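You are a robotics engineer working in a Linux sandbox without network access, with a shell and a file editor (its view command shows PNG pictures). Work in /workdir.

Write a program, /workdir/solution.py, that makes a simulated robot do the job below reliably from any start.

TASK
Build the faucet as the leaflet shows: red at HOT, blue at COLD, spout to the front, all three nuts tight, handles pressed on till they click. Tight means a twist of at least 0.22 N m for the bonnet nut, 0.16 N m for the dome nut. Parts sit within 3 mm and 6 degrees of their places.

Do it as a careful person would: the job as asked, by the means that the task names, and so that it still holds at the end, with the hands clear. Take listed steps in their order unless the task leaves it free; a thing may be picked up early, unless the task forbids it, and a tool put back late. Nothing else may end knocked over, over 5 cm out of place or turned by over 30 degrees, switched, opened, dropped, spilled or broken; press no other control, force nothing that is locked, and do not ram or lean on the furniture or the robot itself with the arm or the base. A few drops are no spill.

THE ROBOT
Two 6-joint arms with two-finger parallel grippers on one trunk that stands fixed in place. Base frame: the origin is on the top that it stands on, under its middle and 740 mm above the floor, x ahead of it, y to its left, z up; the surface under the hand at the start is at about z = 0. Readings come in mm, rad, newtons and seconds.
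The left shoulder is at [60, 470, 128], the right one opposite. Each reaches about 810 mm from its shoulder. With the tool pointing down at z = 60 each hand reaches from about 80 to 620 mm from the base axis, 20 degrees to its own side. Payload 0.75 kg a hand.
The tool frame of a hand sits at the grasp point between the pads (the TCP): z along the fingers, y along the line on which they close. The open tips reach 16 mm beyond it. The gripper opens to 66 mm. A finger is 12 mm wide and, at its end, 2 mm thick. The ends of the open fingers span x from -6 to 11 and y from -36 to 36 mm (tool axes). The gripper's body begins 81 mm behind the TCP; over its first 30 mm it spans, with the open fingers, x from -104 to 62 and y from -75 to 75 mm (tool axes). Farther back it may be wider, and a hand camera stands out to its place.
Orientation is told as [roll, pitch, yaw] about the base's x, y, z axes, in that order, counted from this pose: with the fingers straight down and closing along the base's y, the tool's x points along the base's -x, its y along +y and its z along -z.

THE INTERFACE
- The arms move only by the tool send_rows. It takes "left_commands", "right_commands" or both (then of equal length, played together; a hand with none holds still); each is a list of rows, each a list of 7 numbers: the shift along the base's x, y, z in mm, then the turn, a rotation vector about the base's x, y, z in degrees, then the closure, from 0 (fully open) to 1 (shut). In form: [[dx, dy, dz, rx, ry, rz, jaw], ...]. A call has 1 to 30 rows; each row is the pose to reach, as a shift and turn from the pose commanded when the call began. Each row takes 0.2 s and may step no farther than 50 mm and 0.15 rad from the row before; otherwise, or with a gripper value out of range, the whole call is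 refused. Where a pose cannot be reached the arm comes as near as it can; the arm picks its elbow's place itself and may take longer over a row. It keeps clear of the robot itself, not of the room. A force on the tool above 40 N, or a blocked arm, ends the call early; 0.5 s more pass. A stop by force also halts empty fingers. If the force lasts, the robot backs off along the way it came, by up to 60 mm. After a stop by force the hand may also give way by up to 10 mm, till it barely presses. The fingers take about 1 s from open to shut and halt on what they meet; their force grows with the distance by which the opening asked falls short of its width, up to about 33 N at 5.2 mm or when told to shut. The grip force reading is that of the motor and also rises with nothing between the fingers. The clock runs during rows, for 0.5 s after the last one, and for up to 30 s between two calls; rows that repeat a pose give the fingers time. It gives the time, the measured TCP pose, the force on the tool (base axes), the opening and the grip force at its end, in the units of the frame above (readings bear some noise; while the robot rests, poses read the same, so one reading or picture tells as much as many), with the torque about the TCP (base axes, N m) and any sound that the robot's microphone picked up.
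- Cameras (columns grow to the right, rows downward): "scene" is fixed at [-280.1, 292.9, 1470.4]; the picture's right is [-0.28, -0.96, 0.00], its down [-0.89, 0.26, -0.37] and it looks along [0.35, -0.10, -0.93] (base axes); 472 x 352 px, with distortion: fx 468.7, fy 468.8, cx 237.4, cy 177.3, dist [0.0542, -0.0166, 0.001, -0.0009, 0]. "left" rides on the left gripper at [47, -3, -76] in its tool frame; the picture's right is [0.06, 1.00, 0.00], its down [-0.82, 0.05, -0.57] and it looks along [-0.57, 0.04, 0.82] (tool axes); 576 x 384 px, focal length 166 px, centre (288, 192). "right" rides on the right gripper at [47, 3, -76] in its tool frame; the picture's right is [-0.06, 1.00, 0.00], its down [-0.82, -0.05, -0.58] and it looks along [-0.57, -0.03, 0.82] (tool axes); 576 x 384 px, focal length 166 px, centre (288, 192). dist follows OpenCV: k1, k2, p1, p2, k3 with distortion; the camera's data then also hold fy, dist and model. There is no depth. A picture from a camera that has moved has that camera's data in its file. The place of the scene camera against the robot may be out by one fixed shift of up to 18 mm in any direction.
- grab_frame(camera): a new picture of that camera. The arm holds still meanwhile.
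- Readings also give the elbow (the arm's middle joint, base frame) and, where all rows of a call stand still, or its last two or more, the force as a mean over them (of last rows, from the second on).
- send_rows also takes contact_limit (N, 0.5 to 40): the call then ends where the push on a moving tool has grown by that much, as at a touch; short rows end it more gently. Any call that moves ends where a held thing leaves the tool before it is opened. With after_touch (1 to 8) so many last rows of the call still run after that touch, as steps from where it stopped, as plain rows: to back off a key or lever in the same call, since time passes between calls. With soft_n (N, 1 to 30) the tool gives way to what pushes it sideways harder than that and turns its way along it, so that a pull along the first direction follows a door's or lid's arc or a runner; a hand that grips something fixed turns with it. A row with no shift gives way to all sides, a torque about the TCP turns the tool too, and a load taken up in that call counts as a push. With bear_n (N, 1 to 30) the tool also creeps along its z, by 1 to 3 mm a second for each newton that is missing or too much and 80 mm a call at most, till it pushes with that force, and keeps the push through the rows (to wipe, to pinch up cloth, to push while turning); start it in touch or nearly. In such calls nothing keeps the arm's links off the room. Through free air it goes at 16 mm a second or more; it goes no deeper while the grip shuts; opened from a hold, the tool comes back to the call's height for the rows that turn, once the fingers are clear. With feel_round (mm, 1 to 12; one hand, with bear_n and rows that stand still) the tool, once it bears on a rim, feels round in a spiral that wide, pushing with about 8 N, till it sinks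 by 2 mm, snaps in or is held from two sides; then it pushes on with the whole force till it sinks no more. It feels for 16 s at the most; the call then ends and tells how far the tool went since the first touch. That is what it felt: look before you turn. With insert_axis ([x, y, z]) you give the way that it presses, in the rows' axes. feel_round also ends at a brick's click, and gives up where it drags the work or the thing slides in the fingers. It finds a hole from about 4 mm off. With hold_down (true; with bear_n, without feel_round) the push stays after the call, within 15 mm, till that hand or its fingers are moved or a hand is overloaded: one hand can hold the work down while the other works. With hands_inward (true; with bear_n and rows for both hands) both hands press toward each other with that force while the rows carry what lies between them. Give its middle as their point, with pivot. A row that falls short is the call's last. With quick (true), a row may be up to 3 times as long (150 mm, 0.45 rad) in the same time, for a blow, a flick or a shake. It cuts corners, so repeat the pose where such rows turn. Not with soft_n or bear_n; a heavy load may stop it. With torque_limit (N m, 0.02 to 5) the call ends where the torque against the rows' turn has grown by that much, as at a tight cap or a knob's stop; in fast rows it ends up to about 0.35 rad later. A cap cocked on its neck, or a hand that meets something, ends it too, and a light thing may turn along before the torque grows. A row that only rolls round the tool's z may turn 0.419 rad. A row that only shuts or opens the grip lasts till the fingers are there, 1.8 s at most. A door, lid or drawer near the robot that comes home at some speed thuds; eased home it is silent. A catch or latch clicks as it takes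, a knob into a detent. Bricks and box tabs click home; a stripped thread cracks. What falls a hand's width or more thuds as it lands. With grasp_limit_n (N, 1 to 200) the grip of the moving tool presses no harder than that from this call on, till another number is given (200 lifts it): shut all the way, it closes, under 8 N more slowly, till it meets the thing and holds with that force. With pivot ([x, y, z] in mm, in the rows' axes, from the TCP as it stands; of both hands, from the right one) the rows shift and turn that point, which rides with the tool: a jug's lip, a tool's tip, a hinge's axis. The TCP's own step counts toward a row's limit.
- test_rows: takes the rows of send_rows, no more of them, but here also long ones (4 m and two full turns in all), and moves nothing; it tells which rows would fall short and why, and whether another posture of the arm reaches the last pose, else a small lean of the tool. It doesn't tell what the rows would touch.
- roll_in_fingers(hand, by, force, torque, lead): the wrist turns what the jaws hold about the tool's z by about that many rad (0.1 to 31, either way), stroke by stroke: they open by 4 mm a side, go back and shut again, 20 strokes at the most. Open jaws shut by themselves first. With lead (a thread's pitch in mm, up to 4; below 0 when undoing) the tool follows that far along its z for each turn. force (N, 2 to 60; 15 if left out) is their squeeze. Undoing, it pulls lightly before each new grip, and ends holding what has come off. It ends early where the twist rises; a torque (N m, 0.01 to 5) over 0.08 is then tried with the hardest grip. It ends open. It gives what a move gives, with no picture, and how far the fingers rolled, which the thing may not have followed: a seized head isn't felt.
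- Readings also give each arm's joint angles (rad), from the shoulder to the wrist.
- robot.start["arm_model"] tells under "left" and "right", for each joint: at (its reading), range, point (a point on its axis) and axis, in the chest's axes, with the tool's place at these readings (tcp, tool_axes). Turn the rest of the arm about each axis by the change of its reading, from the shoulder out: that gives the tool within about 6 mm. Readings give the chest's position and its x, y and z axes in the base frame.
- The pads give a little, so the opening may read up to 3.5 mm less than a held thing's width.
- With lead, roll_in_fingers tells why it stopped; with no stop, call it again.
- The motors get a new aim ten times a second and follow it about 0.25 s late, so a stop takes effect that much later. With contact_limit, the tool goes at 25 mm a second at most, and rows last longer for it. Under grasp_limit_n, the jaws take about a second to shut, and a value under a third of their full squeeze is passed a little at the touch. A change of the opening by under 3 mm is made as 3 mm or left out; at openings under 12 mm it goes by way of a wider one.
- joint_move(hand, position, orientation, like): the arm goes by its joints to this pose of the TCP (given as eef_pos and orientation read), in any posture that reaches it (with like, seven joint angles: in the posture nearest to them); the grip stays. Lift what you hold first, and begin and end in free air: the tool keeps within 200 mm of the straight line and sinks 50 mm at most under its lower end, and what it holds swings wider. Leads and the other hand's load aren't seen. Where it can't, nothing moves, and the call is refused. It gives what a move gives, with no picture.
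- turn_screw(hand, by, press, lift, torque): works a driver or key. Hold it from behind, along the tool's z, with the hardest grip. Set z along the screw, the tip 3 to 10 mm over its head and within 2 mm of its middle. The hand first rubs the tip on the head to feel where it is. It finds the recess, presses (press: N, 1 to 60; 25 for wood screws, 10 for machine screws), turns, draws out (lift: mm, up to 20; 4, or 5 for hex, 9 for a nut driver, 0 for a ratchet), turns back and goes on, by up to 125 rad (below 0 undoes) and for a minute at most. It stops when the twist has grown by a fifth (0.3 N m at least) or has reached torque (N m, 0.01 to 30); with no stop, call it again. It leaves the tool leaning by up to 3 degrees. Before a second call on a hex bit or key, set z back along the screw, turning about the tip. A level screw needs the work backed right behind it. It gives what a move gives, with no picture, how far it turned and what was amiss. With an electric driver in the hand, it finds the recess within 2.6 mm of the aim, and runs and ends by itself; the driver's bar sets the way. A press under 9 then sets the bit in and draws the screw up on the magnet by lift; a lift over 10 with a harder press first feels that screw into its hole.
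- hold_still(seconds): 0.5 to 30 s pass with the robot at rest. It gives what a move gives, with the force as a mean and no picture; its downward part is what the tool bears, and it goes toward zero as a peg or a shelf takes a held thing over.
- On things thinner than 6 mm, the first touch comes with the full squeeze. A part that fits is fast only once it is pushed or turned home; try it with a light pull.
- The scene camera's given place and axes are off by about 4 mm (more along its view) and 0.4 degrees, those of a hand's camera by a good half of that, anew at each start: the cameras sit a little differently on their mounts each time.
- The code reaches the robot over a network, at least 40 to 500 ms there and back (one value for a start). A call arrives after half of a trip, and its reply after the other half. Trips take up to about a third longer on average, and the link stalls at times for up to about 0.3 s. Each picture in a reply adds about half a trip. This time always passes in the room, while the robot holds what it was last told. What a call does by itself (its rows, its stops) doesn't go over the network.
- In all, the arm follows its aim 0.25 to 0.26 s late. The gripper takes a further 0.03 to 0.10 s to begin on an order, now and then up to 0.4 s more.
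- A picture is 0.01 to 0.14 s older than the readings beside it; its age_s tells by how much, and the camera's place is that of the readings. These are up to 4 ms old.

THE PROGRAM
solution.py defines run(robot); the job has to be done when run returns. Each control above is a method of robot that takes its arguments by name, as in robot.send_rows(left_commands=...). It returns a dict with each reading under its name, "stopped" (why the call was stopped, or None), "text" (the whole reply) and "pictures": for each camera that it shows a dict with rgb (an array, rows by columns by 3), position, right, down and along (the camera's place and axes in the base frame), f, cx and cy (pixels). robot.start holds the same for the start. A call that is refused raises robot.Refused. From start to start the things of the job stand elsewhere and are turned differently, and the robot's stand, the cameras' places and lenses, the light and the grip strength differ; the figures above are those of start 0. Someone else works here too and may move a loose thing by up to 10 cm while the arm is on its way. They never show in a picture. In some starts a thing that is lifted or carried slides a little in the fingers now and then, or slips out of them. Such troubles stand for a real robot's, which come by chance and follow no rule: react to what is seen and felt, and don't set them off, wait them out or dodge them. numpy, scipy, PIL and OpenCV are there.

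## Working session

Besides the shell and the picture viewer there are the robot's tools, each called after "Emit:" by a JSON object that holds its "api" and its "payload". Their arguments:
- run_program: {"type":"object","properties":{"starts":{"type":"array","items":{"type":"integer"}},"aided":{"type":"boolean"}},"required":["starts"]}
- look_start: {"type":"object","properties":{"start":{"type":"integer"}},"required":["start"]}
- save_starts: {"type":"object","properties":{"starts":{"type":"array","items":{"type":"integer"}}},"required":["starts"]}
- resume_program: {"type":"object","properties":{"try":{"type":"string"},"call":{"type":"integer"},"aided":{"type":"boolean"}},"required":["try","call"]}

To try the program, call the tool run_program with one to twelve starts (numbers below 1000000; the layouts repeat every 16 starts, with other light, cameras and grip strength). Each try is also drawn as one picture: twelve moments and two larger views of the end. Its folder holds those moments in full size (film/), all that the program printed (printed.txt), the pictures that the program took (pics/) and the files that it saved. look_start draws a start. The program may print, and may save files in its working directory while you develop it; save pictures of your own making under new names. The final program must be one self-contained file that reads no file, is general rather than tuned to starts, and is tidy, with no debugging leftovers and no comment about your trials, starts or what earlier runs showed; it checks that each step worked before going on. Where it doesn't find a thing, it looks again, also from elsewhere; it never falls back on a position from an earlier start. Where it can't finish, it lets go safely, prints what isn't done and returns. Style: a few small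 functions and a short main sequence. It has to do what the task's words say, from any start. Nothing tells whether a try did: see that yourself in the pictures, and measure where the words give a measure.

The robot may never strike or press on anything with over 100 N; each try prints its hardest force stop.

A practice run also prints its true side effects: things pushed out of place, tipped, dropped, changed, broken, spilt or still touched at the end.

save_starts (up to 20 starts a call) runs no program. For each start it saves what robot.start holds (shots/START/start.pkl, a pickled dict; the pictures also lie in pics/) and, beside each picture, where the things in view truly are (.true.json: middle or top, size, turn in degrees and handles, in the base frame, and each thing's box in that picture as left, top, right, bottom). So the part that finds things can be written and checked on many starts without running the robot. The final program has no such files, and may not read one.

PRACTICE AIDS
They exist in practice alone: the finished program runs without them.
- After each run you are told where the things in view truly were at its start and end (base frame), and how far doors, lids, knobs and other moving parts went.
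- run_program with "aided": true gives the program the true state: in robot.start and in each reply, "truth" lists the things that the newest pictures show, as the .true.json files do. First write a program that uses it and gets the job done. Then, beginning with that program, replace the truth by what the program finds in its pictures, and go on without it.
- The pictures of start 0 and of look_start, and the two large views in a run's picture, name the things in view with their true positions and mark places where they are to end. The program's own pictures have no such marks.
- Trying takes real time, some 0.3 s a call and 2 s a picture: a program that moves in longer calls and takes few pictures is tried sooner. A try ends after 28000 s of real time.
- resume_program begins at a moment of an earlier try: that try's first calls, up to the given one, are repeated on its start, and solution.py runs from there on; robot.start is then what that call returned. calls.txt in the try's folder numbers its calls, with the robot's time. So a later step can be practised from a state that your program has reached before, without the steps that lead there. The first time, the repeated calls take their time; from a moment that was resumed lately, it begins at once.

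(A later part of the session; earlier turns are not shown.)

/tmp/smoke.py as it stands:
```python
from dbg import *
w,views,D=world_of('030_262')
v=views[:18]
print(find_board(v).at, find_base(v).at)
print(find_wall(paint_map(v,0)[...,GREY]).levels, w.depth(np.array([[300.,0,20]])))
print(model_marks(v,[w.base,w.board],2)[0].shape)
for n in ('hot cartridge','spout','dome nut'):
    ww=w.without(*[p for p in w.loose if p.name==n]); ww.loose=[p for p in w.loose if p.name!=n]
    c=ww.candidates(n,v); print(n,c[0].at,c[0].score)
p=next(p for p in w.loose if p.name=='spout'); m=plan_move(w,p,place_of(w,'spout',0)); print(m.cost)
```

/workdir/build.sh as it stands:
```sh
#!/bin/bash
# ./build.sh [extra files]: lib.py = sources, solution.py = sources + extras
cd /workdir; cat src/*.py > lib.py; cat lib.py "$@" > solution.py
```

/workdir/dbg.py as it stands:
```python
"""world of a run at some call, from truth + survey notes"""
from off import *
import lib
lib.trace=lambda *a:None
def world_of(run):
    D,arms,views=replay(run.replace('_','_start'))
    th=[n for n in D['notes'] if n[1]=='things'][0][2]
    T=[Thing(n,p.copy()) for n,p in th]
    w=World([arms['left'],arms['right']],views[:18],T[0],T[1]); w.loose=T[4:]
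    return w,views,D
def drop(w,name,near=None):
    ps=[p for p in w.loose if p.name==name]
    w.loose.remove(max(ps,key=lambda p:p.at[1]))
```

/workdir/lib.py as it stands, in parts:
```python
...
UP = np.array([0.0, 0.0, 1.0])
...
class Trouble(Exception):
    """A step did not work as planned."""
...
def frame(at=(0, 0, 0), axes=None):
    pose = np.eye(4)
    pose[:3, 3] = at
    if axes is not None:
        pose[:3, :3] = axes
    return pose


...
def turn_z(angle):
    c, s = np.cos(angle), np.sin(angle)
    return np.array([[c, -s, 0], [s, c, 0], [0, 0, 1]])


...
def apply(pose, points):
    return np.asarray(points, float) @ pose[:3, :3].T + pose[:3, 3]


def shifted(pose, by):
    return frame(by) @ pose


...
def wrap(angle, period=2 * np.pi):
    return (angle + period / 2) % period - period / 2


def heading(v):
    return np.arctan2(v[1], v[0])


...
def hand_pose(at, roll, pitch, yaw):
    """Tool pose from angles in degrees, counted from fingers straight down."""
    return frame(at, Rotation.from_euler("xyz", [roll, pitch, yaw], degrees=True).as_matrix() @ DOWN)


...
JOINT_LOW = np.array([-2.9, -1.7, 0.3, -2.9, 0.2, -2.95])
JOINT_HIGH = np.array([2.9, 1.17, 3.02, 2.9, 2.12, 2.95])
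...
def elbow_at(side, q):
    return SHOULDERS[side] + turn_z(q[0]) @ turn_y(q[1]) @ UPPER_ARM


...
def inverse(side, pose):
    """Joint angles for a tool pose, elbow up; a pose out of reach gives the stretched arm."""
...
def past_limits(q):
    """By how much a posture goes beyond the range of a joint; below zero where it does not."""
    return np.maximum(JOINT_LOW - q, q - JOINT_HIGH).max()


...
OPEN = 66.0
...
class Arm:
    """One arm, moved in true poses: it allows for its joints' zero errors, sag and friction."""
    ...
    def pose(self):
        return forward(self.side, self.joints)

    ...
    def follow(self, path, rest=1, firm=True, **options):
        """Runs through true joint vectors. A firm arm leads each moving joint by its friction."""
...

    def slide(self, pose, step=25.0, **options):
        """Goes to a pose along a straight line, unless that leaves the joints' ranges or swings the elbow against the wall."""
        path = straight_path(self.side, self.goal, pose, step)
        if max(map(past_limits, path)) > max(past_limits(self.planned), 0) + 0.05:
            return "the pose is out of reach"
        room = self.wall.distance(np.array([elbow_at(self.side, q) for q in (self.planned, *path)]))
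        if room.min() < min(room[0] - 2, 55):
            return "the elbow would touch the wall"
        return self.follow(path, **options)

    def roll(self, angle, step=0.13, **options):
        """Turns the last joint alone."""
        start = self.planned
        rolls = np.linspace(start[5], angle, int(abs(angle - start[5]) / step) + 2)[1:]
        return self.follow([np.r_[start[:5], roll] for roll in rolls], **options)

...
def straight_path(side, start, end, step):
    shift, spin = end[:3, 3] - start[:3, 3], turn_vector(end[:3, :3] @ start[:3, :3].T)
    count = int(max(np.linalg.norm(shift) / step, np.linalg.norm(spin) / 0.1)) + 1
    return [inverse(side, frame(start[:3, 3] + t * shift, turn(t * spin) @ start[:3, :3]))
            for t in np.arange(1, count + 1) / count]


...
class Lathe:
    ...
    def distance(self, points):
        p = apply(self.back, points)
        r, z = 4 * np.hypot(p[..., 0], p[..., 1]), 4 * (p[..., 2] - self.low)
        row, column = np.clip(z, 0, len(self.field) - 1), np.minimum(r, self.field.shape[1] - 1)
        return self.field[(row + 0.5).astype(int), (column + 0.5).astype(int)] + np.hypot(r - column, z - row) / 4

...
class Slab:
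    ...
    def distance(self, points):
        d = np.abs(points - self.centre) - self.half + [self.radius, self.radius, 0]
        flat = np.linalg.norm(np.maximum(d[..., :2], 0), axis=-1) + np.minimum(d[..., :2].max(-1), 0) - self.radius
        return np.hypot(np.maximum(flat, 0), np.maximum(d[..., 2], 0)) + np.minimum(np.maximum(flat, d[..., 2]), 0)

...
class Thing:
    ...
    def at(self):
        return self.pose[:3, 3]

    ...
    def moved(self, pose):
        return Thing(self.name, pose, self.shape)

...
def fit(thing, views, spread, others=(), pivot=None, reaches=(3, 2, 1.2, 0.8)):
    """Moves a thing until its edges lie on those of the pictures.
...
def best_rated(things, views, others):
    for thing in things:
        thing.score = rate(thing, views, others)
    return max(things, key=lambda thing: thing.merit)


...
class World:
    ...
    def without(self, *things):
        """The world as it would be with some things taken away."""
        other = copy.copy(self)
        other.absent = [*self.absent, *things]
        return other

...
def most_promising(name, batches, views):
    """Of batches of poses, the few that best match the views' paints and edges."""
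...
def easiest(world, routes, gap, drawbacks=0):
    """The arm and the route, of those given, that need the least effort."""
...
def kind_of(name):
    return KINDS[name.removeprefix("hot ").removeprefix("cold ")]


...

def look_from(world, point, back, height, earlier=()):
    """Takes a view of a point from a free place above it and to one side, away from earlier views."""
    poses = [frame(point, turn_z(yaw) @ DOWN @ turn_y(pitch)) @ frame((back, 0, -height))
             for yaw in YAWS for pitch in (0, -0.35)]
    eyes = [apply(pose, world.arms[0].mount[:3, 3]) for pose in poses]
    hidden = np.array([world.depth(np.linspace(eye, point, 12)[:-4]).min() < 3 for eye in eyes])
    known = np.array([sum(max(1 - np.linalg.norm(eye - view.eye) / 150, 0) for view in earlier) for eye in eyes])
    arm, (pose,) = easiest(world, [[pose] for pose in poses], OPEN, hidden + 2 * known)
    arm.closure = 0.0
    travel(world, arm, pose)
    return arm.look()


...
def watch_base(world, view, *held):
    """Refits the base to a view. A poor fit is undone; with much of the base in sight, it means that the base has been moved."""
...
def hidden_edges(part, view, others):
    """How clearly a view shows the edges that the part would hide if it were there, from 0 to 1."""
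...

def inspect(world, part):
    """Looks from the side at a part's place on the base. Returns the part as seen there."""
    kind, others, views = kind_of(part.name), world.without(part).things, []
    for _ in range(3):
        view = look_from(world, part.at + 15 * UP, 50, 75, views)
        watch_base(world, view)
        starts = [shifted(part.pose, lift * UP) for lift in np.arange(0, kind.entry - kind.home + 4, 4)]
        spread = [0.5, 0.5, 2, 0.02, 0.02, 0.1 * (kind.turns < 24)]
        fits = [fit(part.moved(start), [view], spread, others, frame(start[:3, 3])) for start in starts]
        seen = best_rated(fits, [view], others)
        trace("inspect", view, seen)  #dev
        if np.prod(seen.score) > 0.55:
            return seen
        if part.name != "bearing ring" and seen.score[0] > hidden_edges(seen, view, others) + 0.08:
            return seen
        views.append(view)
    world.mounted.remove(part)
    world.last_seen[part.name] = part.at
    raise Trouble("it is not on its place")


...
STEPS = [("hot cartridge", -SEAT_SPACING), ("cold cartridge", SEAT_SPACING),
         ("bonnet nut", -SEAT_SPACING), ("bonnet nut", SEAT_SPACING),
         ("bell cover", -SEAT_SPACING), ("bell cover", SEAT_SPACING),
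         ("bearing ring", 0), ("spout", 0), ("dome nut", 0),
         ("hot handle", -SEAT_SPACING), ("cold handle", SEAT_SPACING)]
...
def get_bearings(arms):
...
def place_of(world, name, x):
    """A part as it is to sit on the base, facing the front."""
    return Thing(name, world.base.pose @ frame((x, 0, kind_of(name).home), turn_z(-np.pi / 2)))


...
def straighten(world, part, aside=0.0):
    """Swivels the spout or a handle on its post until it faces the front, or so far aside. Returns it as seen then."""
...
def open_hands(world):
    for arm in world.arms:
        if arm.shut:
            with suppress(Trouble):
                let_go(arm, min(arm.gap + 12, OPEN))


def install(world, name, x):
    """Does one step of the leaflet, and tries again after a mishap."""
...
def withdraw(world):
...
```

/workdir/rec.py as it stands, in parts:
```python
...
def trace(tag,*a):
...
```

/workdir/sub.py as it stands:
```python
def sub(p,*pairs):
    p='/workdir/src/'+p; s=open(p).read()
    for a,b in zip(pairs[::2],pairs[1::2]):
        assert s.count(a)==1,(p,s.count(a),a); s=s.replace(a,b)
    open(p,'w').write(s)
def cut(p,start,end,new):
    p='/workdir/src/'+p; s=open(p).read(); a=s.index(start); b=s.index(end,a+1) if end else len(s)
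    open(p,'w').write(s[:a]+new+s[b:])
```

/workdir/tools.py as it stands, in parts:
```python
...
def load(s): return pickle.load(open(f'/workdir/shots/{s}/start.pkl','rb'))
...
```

```bash
cd /workdir && cat > /tmp/e2.py <<'EOF'
from sub import sub,cut
sub('f_watch.py','''def look_from(world, point, back, height, earlier=()):
    """Takes a view of a point from a free place above it and to one side, away from earlier views."""''',
'''def look_from(world, point, back, height, earlier=(), side=(0, 0, 0)):
    """Takes a view of a point from a free place above it, away from earlier views and best on the given side of it."""''',
'''    arm, (pose,) = easiest(world, [[pose] for pose in poses], OPEN, hidden + 2 * known)''',
'''    arm, (pose,) = easiest(world, [[pose] for pose in poses], OPEN, hidden + 2 * known - 2.5 * np.array(poses)[:, :3, 0] @ side)''')
cut('f_watch.py','def inspect(world, part):',None,'''def see_mounted(part, view, others):
    """The part as fitted to a view, at whatever height and turn it sits on the base."""
    kind = kind_of(part.name)
    starts = [shifted(part.pose, lift * UP) for lift in np.arange(0, kind.entry - kind.home + 4, 4)]
    if kind.turns < 24:
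        swivelled = [start @ frame(axes=turn_z(yaw)) for start in starts for yaw in np.radians(range(-60, 61, 3))]
        starts += list(most_promising(part.name, [np.array(swivelled)], [view])[-4:])
    spread = [0.5, 0.5, 2, 0.02, 0.02, 0.1 * (kind.turns < 24)]
    return best_rated([fit(part.moved(start), [view], spread, others, frame(start[:3, 3])) for start in starts], [view], others)


def inspect(world, part):
    """Looks from the side at a part's place on the base, along the pipe if it is the spout. Returns the part as seen there."""
    others, views = world.without(part).things, []
    for _ in range(3):
        view = look_from(world, part.at + 15 * UP, 50, 75, views, part.pose[:3, 0] * (part.name == "spout"))
        watch_base(world, view)
        seen = see_mounted(part, view, others)
        trace("inspect", view, seen)  #dev
        if np.prod(seen.score) > 0.55:
            return seen
        if part.name != "bearing ring" and seen.score[0] > hidden_edges(seen, view, others) + 0.08:
            return seen
        views.append(view)
    world.mounted.remove(part)
    world.last_seen[part.name] = part.at
    raise Trouble("it is not on its place")


''')
EOF
./py /tmp/e2.py && cat src/*.py > lib.py && ls runs | grep 030 && cat > /tmp/y2.py <<'EOF'
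from dbg import *
import sys,time
for run in sys.argv[1:]:
    w,views,D=world_of(run); w.loose=[]
    byc={v.call:v for v in views}; base=None
    for n in D['notes']:
        if n[1]!='fit': continue
        if n[2]=='base': base=n[5]
        if n[2]=='inspect' and (n[4]=='spout' or 'handle' in n[4]):
            v=byc[n[3]]; w.base.pose=base
            T={t['name']:t for t in v.truth}
            k=7 if n[4]=='spout' else 9 if 'hot' in n[4] else 10
            if n[4]=='spout' and 'hot handle' in T and T['hot handle']['centre'][2]>100: idx=[i for i in range(11) if i!=7]
            else: idx=range(k)
            w.mounted=[place_of(w,*STEPS[i]) for i in idx]
            p=place_of(w,*STEPS[k]); t=T.get('swivel spout' if k==7 else n[4]); per=360 if k==7 else 90
            y0=heading(p.pose[:3,0]); ty=wrap(t['yaw']-T['faucet base']['yaw'],per) if t and 'faucet base' in T else np.nan
            out=[]; t0=time.time()
            for off in (0,25,-45):
                s=see_mounted(p.moved(p.pose@frame(axes=turn_z(np.radians(off)))),v,w.things)
                ok=np.prod(s.score)>0.55 or s.score[0]>hidden_edges(s,v,w.things)+0.08
                out.append('%5.1f z%5.1f %.2f/%.2f %s'%(wrap(np.degrees(heading(s.pose[:3,0])-y0),per),s.at[2],*s.score,'ok' if ok else 'NO'))
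            side=np.degrees(wrap(heading(v.tool[:3,0])-y0))
            print(run,n[3],n[4][:6],'side %4.0f'%side,'true %5.1f'%ty,'old %5.1f z%5.1f |'%(wrap(np.degrees(heading(n[5][:3,0])-y0),per),n[5][2,3]),' | '.join(out),'%.1fs'%((time.time()-t0)/3),flush=True)
EOF
R=$(ls runs | grep 030_ | sed 's/_start/_/'); (./py /tmp/y2.py $(echo $R | cut -d' ' -f1-6) > /tmp/y2a.txt 2>&1 & ./py /tmp/y2.py $(echo $R | cut -d' ' -f7-12) > /tmp/y2b.txt 2>&1; wait); cat /tmp/y2a.txt /tmp/y2b.txt
```

```text
030_start256
030_start258
030_start260
030_start262
030_start265
030_start270
030_start271
030_start272
030_start278
030_start287
030_start288
030_start303
030_256 480 spout side    0 true   0.0 old  -0.4 z 71.1 |  -0.4 z 71.1 0.78/0.98 ok |   0.1 z 70.2 0.77/0.99 ok |  -0.4 z 71.1 0.78/0.98 ok 2.7s
030_256 493 spout side    0 true   1.0 old   0.0 z 69.9 |   0.0 z 69.9 0.76/0.98 ok |   0.6 z 70.2 0.75/0.98 ok |   0.0 z 69.9 0.76/0.98 ok 2.8s
030_256 700 hot ha side  106 true   0.0 old  -0.9 z 95.8 |  -0.8 z 95.8 0.84/0.88 ok |  -0.9 z 95.8 0.84/0.88 ok |  -0.8 z 95.8 0.84/0.88 ok 1.4s
030_256 748 cold h side   46 true   2.0 old   1.1 z 94.8 |   1.1 z 93.9 0.80/0.69 ok |   1.1 z 93.9 0.80/0.69 ok |   1.1 z 94.0 0.81/0.69 ok 1.1s
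030_256 759 spout side   31 true   0.0 old   0.2 z 72.5 |   0.8 z 72.7 0.78/0.93 ok |   1.0 z 71.1 0.79/0.95 ok |   0.8 z 72.7 0.78/0.93 ok 3.0s
030_258 406 spout side  -20 true  -1.0 old  -0.2 z 68.8 |  -1.7 z 68.8 0.74/0.95 ok |  -1.7 z 68.8 0.74/0.95 ok |  -1.7 z 68.8 0.74/0.95 ok 3.4s
030_258 415 spout side  -20 true  -1.0 old  -0.5 z 68.5 |  -2.0 z 68.6 0.77/0.96 ok |  -2.0 z 68.6 0.77/0.96 ok |  -2.0 z 68.6 0.77/0.96 ok 3.3s
030_258 576 hot ha side   85 true   0.0 old   0.7 z 92.2 |   0.7 z 92.2 0.83/0.86 ok |   0.4 z 91.4 0.84/0.86 ok |   0.7 z 91.4 0.84/0.85 ok 1.4s
030_258 617 cold h side -140 true   0.0 old  -0.8 z 93.2 |  -0.5 z 93.3 0.81/0.88 ok |  -0.3 z 92.0 0.81/0.88 ok |  -0.7 z 92.0 0.81/0.88 ok 1.4s
030_258 628 spout side  115 true  -1.0 old  -0.9 z 70.1 |  -0.9 z 70.1 0.68/0.96 ok |  -0.9 z 70.1 0.69/0.96 ok |  -0.9 z 70.1 0.68/0.96 ok 2.7s
030_260 440 spout side    6 true   0.0 old  -0.1 z 94.7 |  -0.1 z 94.7 0.67/0.93 ok |   1.3 z 94.2 0.73/0.99 ok |  -0.1 z 94.7 0.67/0.93 ok 2.8s
030_260 471 spout side    5 true  -2.0 old  -1.0 z 70.3 |  -1.0 z 70.3 0.71/0.99 ok |  -2.4 z 70.3 0.66/0.90 ok |  -1.0 z 70.3 0.71/0.99 ok 2.4s
030_260 674 hot ha side   35 true   2.0 old   2.3 z 94.3 |   2.3 z 94.3 0.77/0.89 ok |   2.8 z 93.3 0.76/0.89 ok |   2.7 z 93.3 0.76/0.89 ok 1.3s
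030_260 726 cold h side  -55 true   0.0 old   0.1 z 95.6 |   0.2 z 94.8 0.80/0.87 ok |   0.1 z 93.9 0.80/0.88 ok |   0.1 z 93.9 0.79/0.89 ok 1.3s
030_260 744 spout side  -39 true  -1.0 old  -1.3 z 69.9 |  -2.1 z 72.3 0.67/0.94 ok |  -2.2 z 71.3 0.68/0.94 ok |  -2.1 z 72.3 0.67/0.94 ok 2.9s
030_262 446 spout side   -2 true  -1.0 old  -1.0 z 69.6 |  -1.0 z 69.6 0.76/0.96 ok |  -1.5 z 69.4 0.76/0.96 ok |  -1.0 z 69.6 0.76/0.96 ok 2.5s
030_262 459 spout side   -2 true   0.0 old  -0.5 z 69.5 |  -0.5 z 69.5 0.77/0.95 ok |   0.6 z 69.3 0.77/0.95 ok |  -0.5 z 69.5 0.77/0.95 ok 2.5s
030_262 658 hot ha side   58 true  -1.0 old  -0.6 z 96.1 |  -0.6 z 96.1 0.82/0.79 ok |  -0.7 z 94.4 0.82/0.79 ok |  -0.7 z 94.5 0.82/0.79 ok 1.2s
030_262 711 cold h side  133 true   0.0 old   0.6 z 95.5 |   0.9 z 93.4 0.79/0.86 ok |   0.8 z 93.4 0.79/0.86 ok |   0.9 z 93.4 0.79/0.86 ok 1.4s
030_262 726 spout side  117 true   0.0 old   1.8 z 75.4 |   1.8 z 75.4 0.69/0.97 ok |   4.6 z 79.4 0.66/0.88 ok |   4.6 z 79.4 0.67/0.88 ok 3.0s
030_265 389 spout side    1 true   0.0 old   0.6 z 94.6 |   0.6 z 94.6 0.75/0.99 ok |   0.6 z 94.6 0.75/0.99 ok |   0.6 z 94.6 0.75/0.99 ok 3.4s
030_265 423 spout side    1 true  -1.0 old  -0.8 z 70.9 |  -0.8 z 70.9 0.78/0.99 ok |  -2.1 z 71.6 0.73/0.95 ok |  -0.8 z 70.9 0.78/0.99 ok 3.6s
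030_265 634 hot ha side   31 true  -1.0 old  -1.2 z 94.0 |  -1.2 z 94.0 0.81/0.89 ok |  -1.4 z 94.0 0.81/0.89 ok |  -1.2 z 94.0 0.81/0.89 ok 1.4s
030_265 672 cold h side  -44 true  -1.0 old  -0.4 z 94.9 |  -0.5 z 95.0 0.83/0.89 ok |  -0.4 z 94.9 0.83/0.89 ok |  -0.4 z 94.9 0.83/0.89 ok 1.4s
030_265 688 spout side  -29 true  -1.0 old  -0.8 z 70.3 |  -1.4 z 71.0 0.77/0.97 ok |  -1.4 z 70.9 0.77/0.96 ok |  -1.4 z 71.0 0.77/0.97 ok 3.4s
030_270 524 spout side   -6 true   0.0 old  -0.2 z 69.4 |  -0.2 z 69.4 0.79/0.98 ok |  -0.2 z 70.3 0.79/0.98 ok |  -0.2 z 69.4 0.79/0.98 ok 2.8s
030_270 537 spout side    9 true   0.0 old  -0.1 z 70.1 |  -0.1 z 70.1 0.69/0.99 ok |   0.6 z 70.1 0.68/0.99 ok |  -0.1 z 70.1 0.69/0.99 ok 3.3s
030_270 708 hot ha side  114 true  -1.0 old   0.2 z 94.5 |   0.2 z 94.5 0.82/0.91 ok |   0.2 z 93.5 0.82/0.90 ok |   0.2 z 93.5 0.83/0.89 ok 1.5s
030_270 765 cold h side   39 true   0.0 old   0.5 z 93.0 |   0.4 z 93.0 0.78/0.64 ok |   0.4 z 93.0 0.78/0.64 ok |   0.4 z 93.0 0.78/0.64 ok 1.1s
030_270 776 spout side   24 true  -1.0 old  -0.7 z 73.8 |  -0.7 z 73.8 0.75/0.94 ok |   0.3 z 71.2 0.76/0.95 ok |  -0.3 z 70.8 0.73/0.96 ok 3.3s
030_271 571 spout side   -3 true   0.0 old  -0.1 z 89.4 |  -0.1 z 89.4 0.76/0.96 ok |  -0.1 z 89.4 0.76/0.96 ok |  -0.1 z 89.4 0.76/0.96 ok 3.1s
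030_271 597 spout side   -3 true   1.0 old   0.7 z 70.0 |   0.7 z 70.0 0.75/0.99 ok |   0.6 z 69.3 0.75/0.99 ok |   0.7 z 70.0 0.75/0.99 ok 2.8s
030_271 756 hot ha side   28 true   1.0 old  -0.2 z 93.8 |  -0.2 z 93.8 0.81/0.87 ok |  -0.2 z 93.8 0.81/0.87 ok |  -0.1 z 93.8 0.82/0.85 ok 1.3s
030_271 806 cold h side -123 true   0.0 old   0.2 z 95.0 |   0.2 z 95.0 0.82/0.95 ok |   0.6 z 93.9 0.82/0.95 ok |   0.3 z 94.0 0.81/0.95 ok 1.4s
030_271 823 spout side -168 true   1.0 old   0.5 z 70.2 |   0.5 z 70.2 0.62/0.98 ok |   0.5 z 70.2 0.62/0.98 ok |   0.2 z 77.6 0.54/0.98 NO 2.7s
030_272 492 spout side   -1 true   0.0 old   0.0 z 71.3 |   0.0 z 71.3 0.75/0.97 ok |   0.0 z 71.3 0.75/0.97 ok |   0.0 z 71.3 0.75/0.97 ok 2.7s
030_272 502 spout side   -0 true   0.0 old  -0.0 z 70.4 |  -0.0 z 70.4 0.75/0.98 ok |  -0.0 z 71.1 0.75/0.98 ok |  -0.0 z 70.4 0.75/0.98 ok 2.7s
030_272 702 hot ha side  105 true  -1.0 old  -1.6 z 96.1 |  -1.7 z 96.1 0.82/0.86 ok |  -1.7 z 96.1 0.82/0.86 ok |  -1.7 z 96.1 0.82/0.86 ok 1.4s
030_272 747 cold h side   45 true   0.0 old   0.3 z 93.6 |   0.1 z 93.5 0.78/0.62 ok |   0.0 z 93.5 0.78/0.62 ok |   0.4 z 93.6 0.78/0.64 ok 1.1s
030_272 757 spout side   29 true   0.0 old   0.5 z 71.3 |   0.9 z 73.1 0.77/0.97 ok |   1.0 z 71.4 0.77/0.97 ok |   0.9 z 73.1 0.77/0.97 ok 3.0s
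030_278 443 spout side   13 true   0.0 old   0.0 z 89.8 |   1.2 z 91.4 0.70/1.00 ok |   1.2 z 90.6 0.70/1.00 ok |   1.2 z 91.4 0.70/1.00 ok 3.2s
030_278 467 spout side   12 true  -1.0 old   0.2 z 70.0 |   0.2 z 70.0 0.69/0.97 ok |   0.2 z 70.0 0.68/0.97 ok |   0.2 z 70.0 0.69/0.97 ok 2.6s
030_278 669 hot ha side   58 true  -1.0 old  -0.2 z 97.0 |  -0.2 z 97.0 0.75/0.69 ok |  -0.3 z 95.0 0.74/0.69 ok |  -0.4 z 95.9 0.74/0.69 ok 1.2s
030_278 716 cold h side  132 true   0.0 old  -0.6 z 96.7 |  -0.6 z 96.7 0.76/0.89 ok |  -0.3 z 93.7 0.75/0.90 ok |  -0.2 z 94.6 0.75/0.90 ok 1.3s
030_278 732 spout side  117 true  -1.0 old  -0.4 z 71.1 |   7.4 z 86.3 0.65/0.94 ok |   7.2 z 85.7 0.66/0.93 ok |   7.4 z 86.3 0.65/0.94 ok 2.7s
030_287 556 spout side   -4 true   0.0 old  -0.2 z 70.0 |  -0.2 z 70.0 0.75/0.99 ok |   0.6 z 69.1 0.74/0.99 ok |  -0.2 z 70.0 0.75/0.99 ok 2.6s
030_287 572 spout side   -4 true   0.0 old  -0.3 z 69.3 |  -0.3 z 69.3 0.74/0.99 ok |   0.6 z 69.2 0.75/0.97 ok |  -0.3 z 69.3 0.74/0.99 ok 2.6s
030_287 730 hot ha side   28 true   0.0 old  -0.5 z 95.0 |  -0.5 z 95.0 0.82/0.90 ok |  -1.2 z 93.9 0.82/0.89 ok |  -0.4 z 92.7 0.82/0.87 ok 1.3s
030_287 785 cold h side -123 true  -1.0 old  -0.4 z 94.7 |  -0.4 z 93.8 0.82/0.95 ok |  -0.3 z 93.8 0.81/0.95 ok |  -0.2 z 93.8 0.81/0.95 ok 1.4s
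030_287 802 spout side -153 true   0.0 old  -0.1 z 71.9 |  -0.1 z 71.9 0.61/0.98 ok |   0.5 z 70.3 0.62/0.98 ok |  -0.1 z 71.9 0.61/0.98 ok 2.8s
030_288 512 spout side   17 true   0.0 old  -0.5 z 70.8 |  -0.5 z 70.8 0.76/0.98 ok |   0.3 z 70.4 0.78/0.98 ok |  -0.5 z 70.8 0.76/0.98 ok 2.8s
030_288 526 spout side   17 true  -1.0 old  -0.6 z 70.5 |  -0.6 z 70.5 0.78/0.98 ok |  -0.7 z 71.0 0.77/0.98 ok |  -0.6 z 70.5 0.78/0.98 ok 2.9s
030_288 719 hot ha side  107 true  -1.0 old  -1.0 z 95.6 |  -1.0 z 95.6 0.82/0.87 ok |  -0.8 z 93.4 0.83/0.86 ok |  -0.8 z 94.6 0.82/0.87 ok 1.3s
030_288 772 cold h side   46 true   1.0 old   1.4 z 93.2 |   1.4 z 93.2 0.81/0.63 ok |   1.4 z 93.2 0.81/0.63 ok |   1.4 z 93.2 0.81/0.64 ok 1.0s
030_288 784 spout side   32 true  -1.0 old  -0.2 z 71.5 |  -0.2 z 71.5 0.75/0.97 ok |  -0.4 z 72.9 0.76/0.95 ok |  -0.2 z 71.5 0.75/0.97 ok 2.8s
030_303 570 spout side   -2 true  -1.0 old   0.1 z 92.0 |   0.1 z 92.0 0.71/0.95 ok |   0.2 z 92.7 0.71/0.96 ok |   0.1 z 92.0 0.71/0.95 ok 2.9s
030_303 600 spout side   -2 true   0.0 old   0.4 z 69.9 |   0.4 z 69.9 0.71/0.98 ok |   0.5 z 69.9 0.71/0.98 ok |   0.4 z 69.9 0.71/0.98 ok 2.6s
030_303 767 hot ha side   28 true   1.0 old   0.5 z 95.1 |   0.5 z 95.1 0.81/0.90 ok |  -0.1 z 93.9 0.81/0.90 ok |   0.4 z 92.9 0.82/0.88 ok 1.4s
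030_303 815 cold h side -138 true   0.0 old  -0.8 z 93.2 |  -1.1 z 93.2 0.78/0.93 ok |  -1.0 z 93.2 0.78/0.93 ok |  -0.8 z 93.2 0.79/0.93 ok 1.5s
030_303 833 spout side   28 true   1.0 old   0.1 z 68.9 |   2.4 z 72.5 0.68/0.99 ok |   2.3 z 75.6 0.68/0.96 ok |   2.4 z 72.5 0.68/0.99 ok 3.1s
```

```bash
cd /workdir && cat > /tmp/e3.py <<'EOF'
from sub import sub,cut
cut('b_arm.py','    def slide(self','    def roll(self','''    def slide(self, pose, step=25.0, **options):
        """Goes to a pose along a straight line, as far as the joints reach, unless that swings the elbow against the wall."""
        line, limit = straight_path(self.side, self.goal, pose, step), max(past_limits(self.planned), 0) + 0.05
        path = list(itertools.takewhile(lambda q: past_limits(q) < limit, line))
        room = self.wall.distance(np.array([elbow_at(self.side, q) for q in (self.planned, *path)]))
        if room.min() < min(room[0] - 2, 55):
            return "the elbow would touch the wall"
        return self.follow(path, **options) or ("the pose is out of reach" if len(path) < len(line) else None)

''')
EOF
./py /tmp/e3.py && cat src/*.py > lib.py && cat > /tmp/lim.py <<'EOF'
from off import *
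for f in sorted(glob.glob('/workdir/runs/0[23]*/log.pkl')):
    run=f.split('/')[-2]
    if int(run[:3])<26: continue
    D=pickle.load(open(f,'rb')); E={n[2]:n[3][:6] for n in D['notes'] if n[1]=='errors'}
    if not E: continue
    bad=[]; mx=-9
    for i,(name,kw,r) in enumerate(D['log']):
        if name!='send_rows' or i<50: continue
        s='left' if 'left_commands' in kw else 'right'
        q=inverse(s,hand_pose(r[s+'_eef_pos'],*np.degrees(r[s+'_orientation'])))+E[s]
        e=np.maximum(JOINT_LOW-q,q-JOINT_HIGH); mx=max(mx,e[:5].max())
        if e.max()>0.02: bad.append((i+1,int(e.argmax()),round(float(e.max()),2)))
    print(run,round(mx,2),bad[:8],len(bad))
EOF
./py /tmp/lim.py; grep -c "out of reach" runs/02[6-9]*/trace.txt runs/030*/trace.txt | grep -v ':0'; cat under.py
```

```text
026_start128 -0.18 [] 0
026_start131 -0.22 [] 0
026_start133 -0.17 [] 0
026_start134 -0.28 [] 0
026_start136 -0.25 [] 0
026_start138 -0.21 [] 0
026_start140 -0.17 [] 0
026_start141 -0.24 [] 0
026_start143 -0.17 [] 0
026_start144 -0.14 [] 0
026_start150 -0.29 [] 0
026_start159 -0.33 [] 0
027_start160 -0.16 [] 0
027_start161 -0.2 [] 0
027_start162 -0.17 [] 0
027_start163 0.05 [(409, 2, 0.05)] 1
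027_start164 -0.11 [] 0
027_start165 -0.18 [] 0
027_start166 -0.17 [] 0
027_start167 0.1 [(310, 2, 0.1)] 1
027_start168 -0.15 [] 0
027_start170 -0.08 [] 0
027_start174 -0.2 [] 0
027_start175 -0.1 [] 0
028_start176 -0.19 [] 0
028_start177 -0.2 [] 0
028_start182 -0.31 [] 0
028_start183 -0.3 [] 0
028_start186 -0.21 [] 0
028_start191 0.06 [(452, 4, 0.05), (459, 4, 0.04), (460, 4, 0.04), (461, 4, 0.04), (462, 4, 0.03), (463, 4, 0.03), (465, 4, 0.06), (466, 4, 0.06)] 13
029_start192 -0.29 [] 0
029_start194 -0.2 [] 0
029_start207 -0.13 [] 0
029_start208 -0.21 [] 0
029_start210 -0.17 [] 0
029_start223 -0.17 [] 0
029_start224 -0.27 [] 0
029_start239 -0.34 [] 0
029_start240 -0.26 [] 0
029_start255 -0.15 [] 0
030_start256 -0.27 [] 0
030_start258 -0.16 [] 0
030_start260 -0.25 [] 0
030_start262 -0.28 [] 0
030_start265 -0.26 [] 0
030_start270 -0.29 [] 0
030_start271 -0.15 [] 0
030_start272 -0.2 [] 0
030_start278 -0.28 [] 0
030_start287 -0.17 [] 0
030_start288 -0.27 [] 0
030_start303 -0.16 [] 0
runs/027_start167/trace.txt:1
runs/028_start191/trace.txt:5


def _run(robot):
    rng=np.random.default_rng(int(abs(robot.start['left_eef_pos'][0]*10)))
    world=get_bearings([Arm(robot,'left'),Arm(robot,'right')])
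    install(world,*STEPS[0]); make_room(world)
    for name,xy in (('hot handle',(rng.uniform(-25,25),-88)),):
        for _ in range(3):
            while world.missing(name): search(world,name)
            part=[p for p in world.loose if p.name==name][0]
            goal=Thing(name,world.base.pose@frame((*xy,0),turn_z(.78))); goal.pose[2,3]=0
            rest=world.without(part); put=grips(rest.holding(goal),goal); take=grips(world,part)
            move=best_move(take,goal,put); last=bool(move)
            move=move or plan_move(world,part,place_of(world,name,-SEAT_SPACING))
            try: carry(world,part,move,set_down)
            except Trouble as t: print('prep',t); continue
            if last: break
    for k in (6,7,8,9): install(world,*STEPS[k])
    straighten(world,[p for p in world.mounted if p.name=='spout'][0]); print('done')
    withdraw(world)
```

```bash
cd /workdir && cat > twist.py <<'EOF'


def _run(robot):
    rng=np.random.default_rng(int(abs(robot.start['left_eef_pos'][0]*10)))
    world=get_bearings([Arm(robot,'left'),Arm(robot,'right')])
    def twist(part,lo,hi):
        x=apply(np.linalg.inv(world.base.pose),part.at)[0]; a=np.radians(rng.uniform(lo,hi))*rng.choice([-1,1])
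        trace('TWIST',part.name,np.degrees(a))
        try: straighten(world,part,a)
        except Trouble as t: trace('twist failed',t); open_hands(world)
        part.pose=place_of(world,part.name,x).pose; trace('TWISTED',part.name)
    global seat
    seat0=seat; done=set()
    def seat(world,part):
        if part.name not in done and (part.name=='spout' or 'handle' in part.name):
            done.add(part.name); twist(part,8,30)
        return seat0(world,part)
    for k in (0,6,7,8,9): install(world,*STEPS[k])
    spout=[p for p in world.mounted if p.name=='spout'][0]
    twist(spout,8,30)
    straighten(world,spout); print('done')
    withdraw(world)
EOF
./build.sh rec.py twist.py && ./py /tmp/smoke.py
```

```text
[349.  469.3  -0.8] [397.8 172.8   0.6]
[-638.] [42.4]
(2045, 2)
hot cartridge [461.9 411.6  11.8] (np.float64(0.7761405787304005), np.float64(0.5748561193731389))
spout [454.4 493.4  11.6] (np.float64(0.7047942860200035), np.float64(0.8547997752341369))
dome nut [524.9 -88.8  -0. ] (np.float64(0.7808214072685233), np.float64(0.9202781529048204))
5.698249396511545
```

Emit:
{"api": "run_program", "payload": {"starts": [320,322,326,330,331,335], "aided": true}}

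```text
start 320: the program ran to its end; ended at 1146 s after 489 calls; force stops 0; side effects: none; picture: runs/033_start320/film.png
truly, at the start (base frame, mm): faucet base middle [120.0, 200.0, 63.0], turned 90.0 degrees; hot cartridge middle [197.0, 444.0, 24.0], turned 103.0 degrees; bell cover middle [280.0, 123.0, 14.0], turned 150.0 degrees; cold cartridge middle [267.0, 229.0, 24.0], turned -117.0 degrees; bell cover middle [363.0, 165.0, 14.0], turned -69.0 degrees; bearing ring middle [230.0, 490.0, 22.0], turned -102.0 degrees; swivel spout middle [338.0, 621.0, 16.0], turned -175.0 degrees; bonnet nut middle [144.0, -8.0, 8.0], turned -96.0 degrees; hot handle middle [449.0, -138.0, 13.0], turned -71.0 degrees; bonnet nut middle [337.0, -152.0, 8.0], turned -121.0 degrees; cold handle middle [355.0, -31.0, 13.0], turned -9.0 degrees; dome nut middle [534.0, -36.0, 11.0], turned -76.0 degrees; slotted lid middle [409.0, -513.0, 13.0], turned -88.0 degrees; mesh lid middle [409.0, -423.0, 13.0], turned -87.0 degrees; small-parts cup middle [389.0, -330.0, 50.0], turned -92.0 degrees; carrier frame middle [259.0, -550.0, 18.0], turned -90.0 degrees
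truly, at the end (base frame, mm): faucet base middle [120.0, 200.0, 63.0], turned 90.0 degrees; bell cover middle [280.0, 123.0, 14.0], turned 150.0 degrees; cold cartridge middle [267.0, 229.0, 24.0], turned -117.0 degrees; bell cover middle [363.0, 165.0, 14.0], turned -69.0 degrees; swivel spout middle [211.0, 200.0, 113.0], turned 90.0 degrees; bonnet nut middle [144.0, -8.0, 8.0], turned -96.0 degrees; hot handle middle [120.0, 98.0, 105.0], turned -179.0 degrees; bonnet nut middle [337.0, -152.0, 8.0], turned -121.0 degrees; cold handle middle [355.0, -31.0, 13.0], turned -9.0 degrees; dome nut middle [120.0, 200.0, 125.0], turned 160.0 degrees; small-parts cup middle [389.0, -330.0, 50.0], turned -92.0 degrees; cutlery cup middle [249.0, -330.0, 50.0], turned -88.0 degrees; faucet parts board middle [325.0, 505.0, 25.0], turned -102.0 degrees; mesh lid middle [409.0, -423.0, 13.0], turned -87.0 degrees; slotted lid middle [409.0, -513.0, 13.0], turned -88.0 degrees; carrier frame middle [259.0, -550.0, 18.0], turned -90.0 degrees
done

start 322: the program ran to its end; ended at 949 s after 437 calls; force stops 0; side effects: none; picture: runs/033_start322/film.png
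truly, at the start (base frame, mm): faucet base middle [113.0, 257.0, 63.0], turned 5.0 degrees; hot cartridge middle [204.0, 410.0, 36.0], turned 32.0 degrees; bell cover middle [270.0, 87.0, 14.0], turned 142.0 degrees; cold cartridge middle [481.0, 107.0, 24.0], turned 55.0 degrees; bell cover middle [171.0, 122.0, 14.0], turned 149.0 degrees; bearing ring middle [253.0, 403.0, 22.0], turned -96.0 degrees; swivel spout middle [339.0, 366.0, 39.0], turned 8.0 degrees; bonnet nut middle [338.0, -38.0, 8.0], turned 94.0 degrees; hot handle middle [451.0, -159.0, 13.0], turned -70.0 degrees; bonnet nut middle [136.0, -145.0, 8.0], turned 35.0 degrees; cold handle middle [428.0, -22.0, 13.0], turned -55.0 degrees; dome nut middle [543.0, -69.0, 11.0], turned -81.0 degrees; small-parts cup middle [389.0, -380.0, 50.0], turned -92.0 degrees; mesh lid middle [409.0, -473.0, 13.0], turned -87.0 degrees; slotted lid middle [409.0, -563.0, 13.0], turned -88.0 degrees; cutlery cup middle [249.0, -380.0, 50.0], turned -88.0 degrees
truly, at the end (base frame, mm): faucet base middle [113.0, 258.0, 63.0], turned 5.0 degrees; hot cartridge middle [12.0, 249.0, 84.0], turned -21.0 degrees; bell cover middle [270.0, 87.0, 14.0], turned 142.0 degrees; cold cartridge middle [481.0, 107.0, 24.0], turned 55.0 degrees; bell cover middle [171.0, 122.0, 14.0], turned 149.0 degrees; bearing ring middle [113.0, 259.0, 68.0], turned 168.0 degrees; swivel spout middle [121.0, 167.0, 113.0], turned 5.0 degrees; bonnet nut middle [338.0, -38.0, 8.0], turned 94.0 degrees; hot handle middle [12.0, 249.0, 105.0], turned 95.0 degrees; bonnet nut middle [136.0, -145.0, 8.0], turned 35.0 degrees; cold handle middle [428.0, -22.0, 13.0], turned -55.0 degrees; dome nut middle [113.0, 258.0, 125.0], turned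 -13.0 degrees; small-parts cup middle [389.0, -380.0, 50.0], turned -92.0 degrees; cutlery cup middle [249.0, -380.0, 50.0], turned -88.0 degrees; faucet parts board middle [344.0, 430.0, 25.0], turned -96.0 degrees; mesh lid middle [409.0, -473.0, 13.0], turned -87.0 degrees
done

start 326: the program ran to its end; ended at 1262 s after 570 calls; force stops 0; side effects: none; picture: runs/033_start326/film.png
truly, at the start (base frame, mm): faucet base middle [396.0, 167.0, 63.0], turned 75.0 degrees; hot cartridge middle [461.0, 406.0, 36.0], turned -142.0 degrees; bell cover middle [210.0, 148.0, 14.0], turned -140.0 degrees; cold cartridge middle [176.0, 330.0, 24.0], turned 126.0 degrees; bell cover middle [113.0, 46.0, 14.0], turned -121.0 degrees; bearing ring middle [255.0, 443.0, 22.0], turned -99.0 degrees; swivel spout middle [364.0, 502.0, 57.0], turned -99.0 degrees; bonnet nut middle [233.0, 47.0, 8.0], turned -86.0 degrees; hot handle middle [469.0, -187.0, 13.0], turned -48.0 degrees; bonnet nut middle [199.0, -175.0, 8.0], turned -66.0 degrees; cold handle middle [311.0, -94.0, 13.0], turned 176.0 degrees; dome nut middle [522.0, -94.0, 11.0], turned -127.0 degrees; small-parts cup middle [389.0, -380.0, 50.0], turned -92.0 degrees; mesh lid middle [409.0, -473.0, 13.0], turned -87.0 degrees; slotted lid middle [409.0, -563.0, 13.0], turned -88.0 degrees; cutlery cup middle [249.0, -380.0, 50.0], turned -88.0 degrees
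truly, at the end (base frame, mm): faucet base middle [368.0, 186.0, 63.0], turned 79.0 degrees; bell cover middle [210.0, 148.0, 14.0], turned -140.0 degrees; cold cartridge middle [176.0, 330.0, 24.0], turned 126.0 degrees; bell cover middle [113.0, 46.0, 14.0], turned -121.0 degrees; swivel spout middle [458.0, 165.0, 113.0], turned 77.0 degrees; bonnet nut middle [233.0, 47.0, 8.0], turned -86.0 degrees; hot handle middle [349.0, 86.0, 105.0], turned 79.0 degrees; bonnet nut middle [199.0, -175.0, 8.0], turned -66.0 degrees; cold handle middle [311.0, -94.0, 13.0], turned 176.0 degrees; dome nut middle [368.0, 186.0, 125.0], turned 168.0 degrees; small-parts cup middle [389.0, -380.0, 50.0], turned -92.0 degrees; cutlery cup middle [249.0, -380.0, 50.0], turned -88.0 degrees; faucet parts board middle [348.0, 464.0, 25.0], turned -99.0 degrees; mesh lid middle [409.0, -473.0, 13.0], turned -87.0 degrees; cutlery cup middle [389.0, -282.0, 50.0], turned -93.0 degrees; cutlery cup middle [249.0, -282.0, 50.0], turned -89.0 degrees
done

start 330: the program ran to its end; ended at 997 s after 458 calls; force stops 0; side effects: none; picture: runs/033_start330/film.png
truly, at the start (base frame, mm): faucet base middle [219.0, 152.0, 63.0], turned 175.0 degrees; hot cartridge middle [419.0, 295.0, 24.0], turned -171.0 degrees; bell cover middle [283.0, -84.0, 14.0], turned -75.0 degrees; cold cartridge middle [499.0, 59.0, 24.0], turned -115.0 degrees; bell cover middle [582.0, -118.0, 14.0], turned -102.0 degrees; bearing ring middle [266.0, 423.0, 22.0], turned -86.0 degrees; swivel spout middle [360.0, 504.0, 57.0], turned -86.0 degrees; bonnet nut middle [194.0, -73.0, 8.0], turned 103.0 degrees; hot handle middle [300.0, -187.0, 13.0], turned -93.0 degrees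; bonnet nut middle [128.0, -70.0, 8.0], turned -82.0 degrees; cold handle middle [385.0, -64.0, 13.0], turned -30.0 degrees; dome nut middle [465.0, -107.0, 11.0], turned -92.0 degrees; small-parts cup middle [389.0, -380.0, 50.0], turned -92.0 degrees; mesh lid middle [409.0, -473.0, 13.0], turned -87.0 degrees; slotted lid middle [409.0, -563.0, 13.0], turned -88.0 degrees; cutlery cup middle [249.0, -380.0, 50.0], turned -88.0 degrees
truly, at the end (base frame, mm): faucet base middle [218.0, 152.0, 63.0], turned 175.0 degrees; hot cartridge middle [320.0, 144.0, 84.0], turned 144.0 degrees; bell cover middle [283.0, -84.0, 14.0], turned -75.0 degrees; cold cartridge middle [499.0, 59.0, 24.0], turned -115.0 degrees; bell cover middle [582.0, -118.0, 14.0], turned -102.0 degrees; swivel spout middle [225.0, 243.0, 113.0], turned 176.0 degrees; bonnet nut middle [194.0, -73.0, 8.0], turned 103.0 degrees; hot handle middle [320.0, 144.0, 105.0], turned 86.0 degrees; bonnet nut middle [128.0, -70.0, 8.0], turned -82.0 degrees; cold handle middle [385.0, -64.0, 13.0], turned -30.0 degrees; dome nut middle [218.0, 152.0, 125.0], turned -12.0 degrees; small-parts cup middle [389.0, -380.0, 50.0], turned -92.0 degrees; cutlery cup middle [249.0, -380.0, 50.0], turned -88.0 degrees; faucet parts board middle [354.0, 464.0, 25.0], turned -86.0 degrees; mesh lid middle [409.0, -473.0, 13.0], turned -87.0 degrees; cutlery cup middle [389.0, -282.0, 50.0], turned -93.0 degrees
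Mishap with the dome nut: it is no longer where it was
done

start 331: the program ran to its end; ended at 835 s after 436 calls; force stops 0; side effects: none; picture: runs/033_start331/film.png
truly, at the start (base frame, mm): faucet base middle [382.0, 212.0, 63.0], turned -91.0 degrees; hot cartridge middle [470.0, 190.0, 24.0], turned -101.0 degrees; bell cover middle [254.0, 55.0, 14.0], turned 88.0 degrees; cold cartridge middle [216.0, 297.0, 24.0], turned -44.0 degrees; bell cover middle [145.0, 239.0, 14.0], turned 90.0 degrees; bearing ring middle [243.0, 449.0, 22.0], turned -98.0 degrees; swivel spout middle [352.0, 510.0, 57.0], turned -98.0 degrees; bonnet nut middle [138.0, 42.0, 8.0], turned -115.0 degrees; hot handle middle [351.0, -130.0, 13.0], turned -79.0 degrees; bonnet nut middle [185.0, -90.0, 8.0], turned -77.0 degrees; cold handle middle [393.0, -21.0, 13.0], turned -26.0 degrees; dome nut middle [477.0, -101.0, 11.0], turned -82.0 degrees; slotted lid middle [409.0, -513.0, 13.0], turned -88.0 degrees; mesh lid middle [409.0, -423.0, 13.0], turned -87.0 degrees; small-parts cup middle [389.0, -330.0, 50.0], turned -92.0 degrees; faucet parts board middle [337.0, 472.0, 25.0], turned -98.0 degrees
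truly, at the end (base frame, mm): faucet base middle [382.0, 212.0, 63.0], turned -91.0 degrees; bell cover middle [254.0, 55.0, 14.0], turned 88.0 degrees; cold cartridge middle [216.0, 297.0, 24.0], turned -44.0 degrees; bell cover middle [145.0, 239.0, 14.0], turned 90.0 degrees; swivel spout middle [290.0, 215.0, 113.0], turned -92.0 degrees; bonnet nut middle [138.0, 42.0, 8.0], turned -115.0 degrees; hot handle middle [385.0, 313.0, 105.0], turned -92.0 degrees; bonnet nut middle [185.0, -90.0, 8.0], turned -77.0 degrees; cold handle middle [393.0, -21.0, 13.0], turned -26.0 degrees; dome nut middle [382.0, 212.0, 125.0], turned -78.0 degrees; small-parts cup middle [389.0, -330.0, 50.0], turned -92.0 degrees; faucet parts board middle [336.0, 472.0, 25.0], turned -98.0 degrees; mesh lid middle [409.0, -423.0, 13.0], turned -87.0 degrees; cutlery cup middle [249.0, -330.0, 50.0], turned -88.0 degrees; slotted lid middle [409.0, -513.0, 13.0], turned -88.0 degrees; cutlery cup middle [389.0, -232.0, 50.0], turned -93.0 degrees
Mishap with the dome nut: it is no longer where it was
Mishap with the dome nut: the pose is out of reach
done

start 335: the program ran to its end; ended at 1156 s after 471 calls; force stops 0; side effects: none; picture: runs/033_start335/film.png
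truly, at the start (base frame, mm): faucet base middle [222.0, 56.0, 63.0], turned -179.0 degrees; hot cartridge middle [348.0, 210.0, 24.0], turned 17.0 degrees; bell cover middle [431.0, 147.0, 14.0], turned -153.0 degrees; cold cartridge middle [210.0, 485.0, 36.0], turned -12.0 degrees; bell cover middle [79.0, -88.0, 14.0], turned -142.0 degrees; bearing ring middle [254.0, 390.0, 22.0], turned -90.0 degrees; swivel spout middle [326.0, 580.0, 16.0], turned -161.0 degrees; bonnet nut middle [237.0, -48.0, 8.0], turned 165.0 degrees; hot handle middle [458.0, -185.0, 13.0], turned -75.0 degrees; bonnet nut middle [243.0, -196.0, 8.0], turned -97.0 degrees; cold handle middle [370.0, -66.0, 13.0], turned -45.0 degrees; dome nut middle [550.0, -135.0, 11.0], turned -61.0 degrees; small-parts cup middle [389.0, -380.0, 50.0], turned -92.0 degrees; mesh lid middle [409.0, -473.0, 13.0], turned -87.0 degrees; slotted lid middle [409.0, -563.0, 13.0], turned -88.0 degrees; cutlery cup middle [249.0, -380.0, 50.0], turned -88.0 degrees
truly, at the end (base frame, mm): faucet base middle [222.0, 57.0, 63.0], turned -179.0 degrees; bell cover middle [431.0, 147.0, 14.0], turned -153.0 degrees; cold cartridge middle [210.0, 485.0, 36.0], turned -12.0 degrees; bell cover middle [79.0, -88.0, 14.0], turned -142.0 degrees; bearing ring middle [222.0, 56.0, 68.0], turned -45.0 degrees; swivel spout middle [222.0, 148.0, 113.0], turned -180.0 degrees; bonnet nut middle [237.0, -48.0, 8.0], turned 165.0 degrees; hot handle middle [324.0, 57.0, 105.0], turned 91.0 degrees; bonnet nut middle [243.0, -196.0, 8.0], turned -97.0 degrees; cold handle middle [370.0, -66.0, 13.0], turned -45.0 degrees; dome nut middle [222.0, 57.0, 125.0], turned 13.0 degrees; small-parts cup middle [389.0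, -380.0, 50.0], turned -92.0 degrees; cutlery cup middle [249.0, -380.0, 50.0], turned -88.0 degrees; faucet parts board middle [344.0, 425.0, 25.0], turned -90.0 degrees; mesh lid middle [409.0, -473.0, 13.0], turned -87.0 degrees; cutlery cup middle [389.0, -282.0, 50.0], turned -93.0 degrees
done
```

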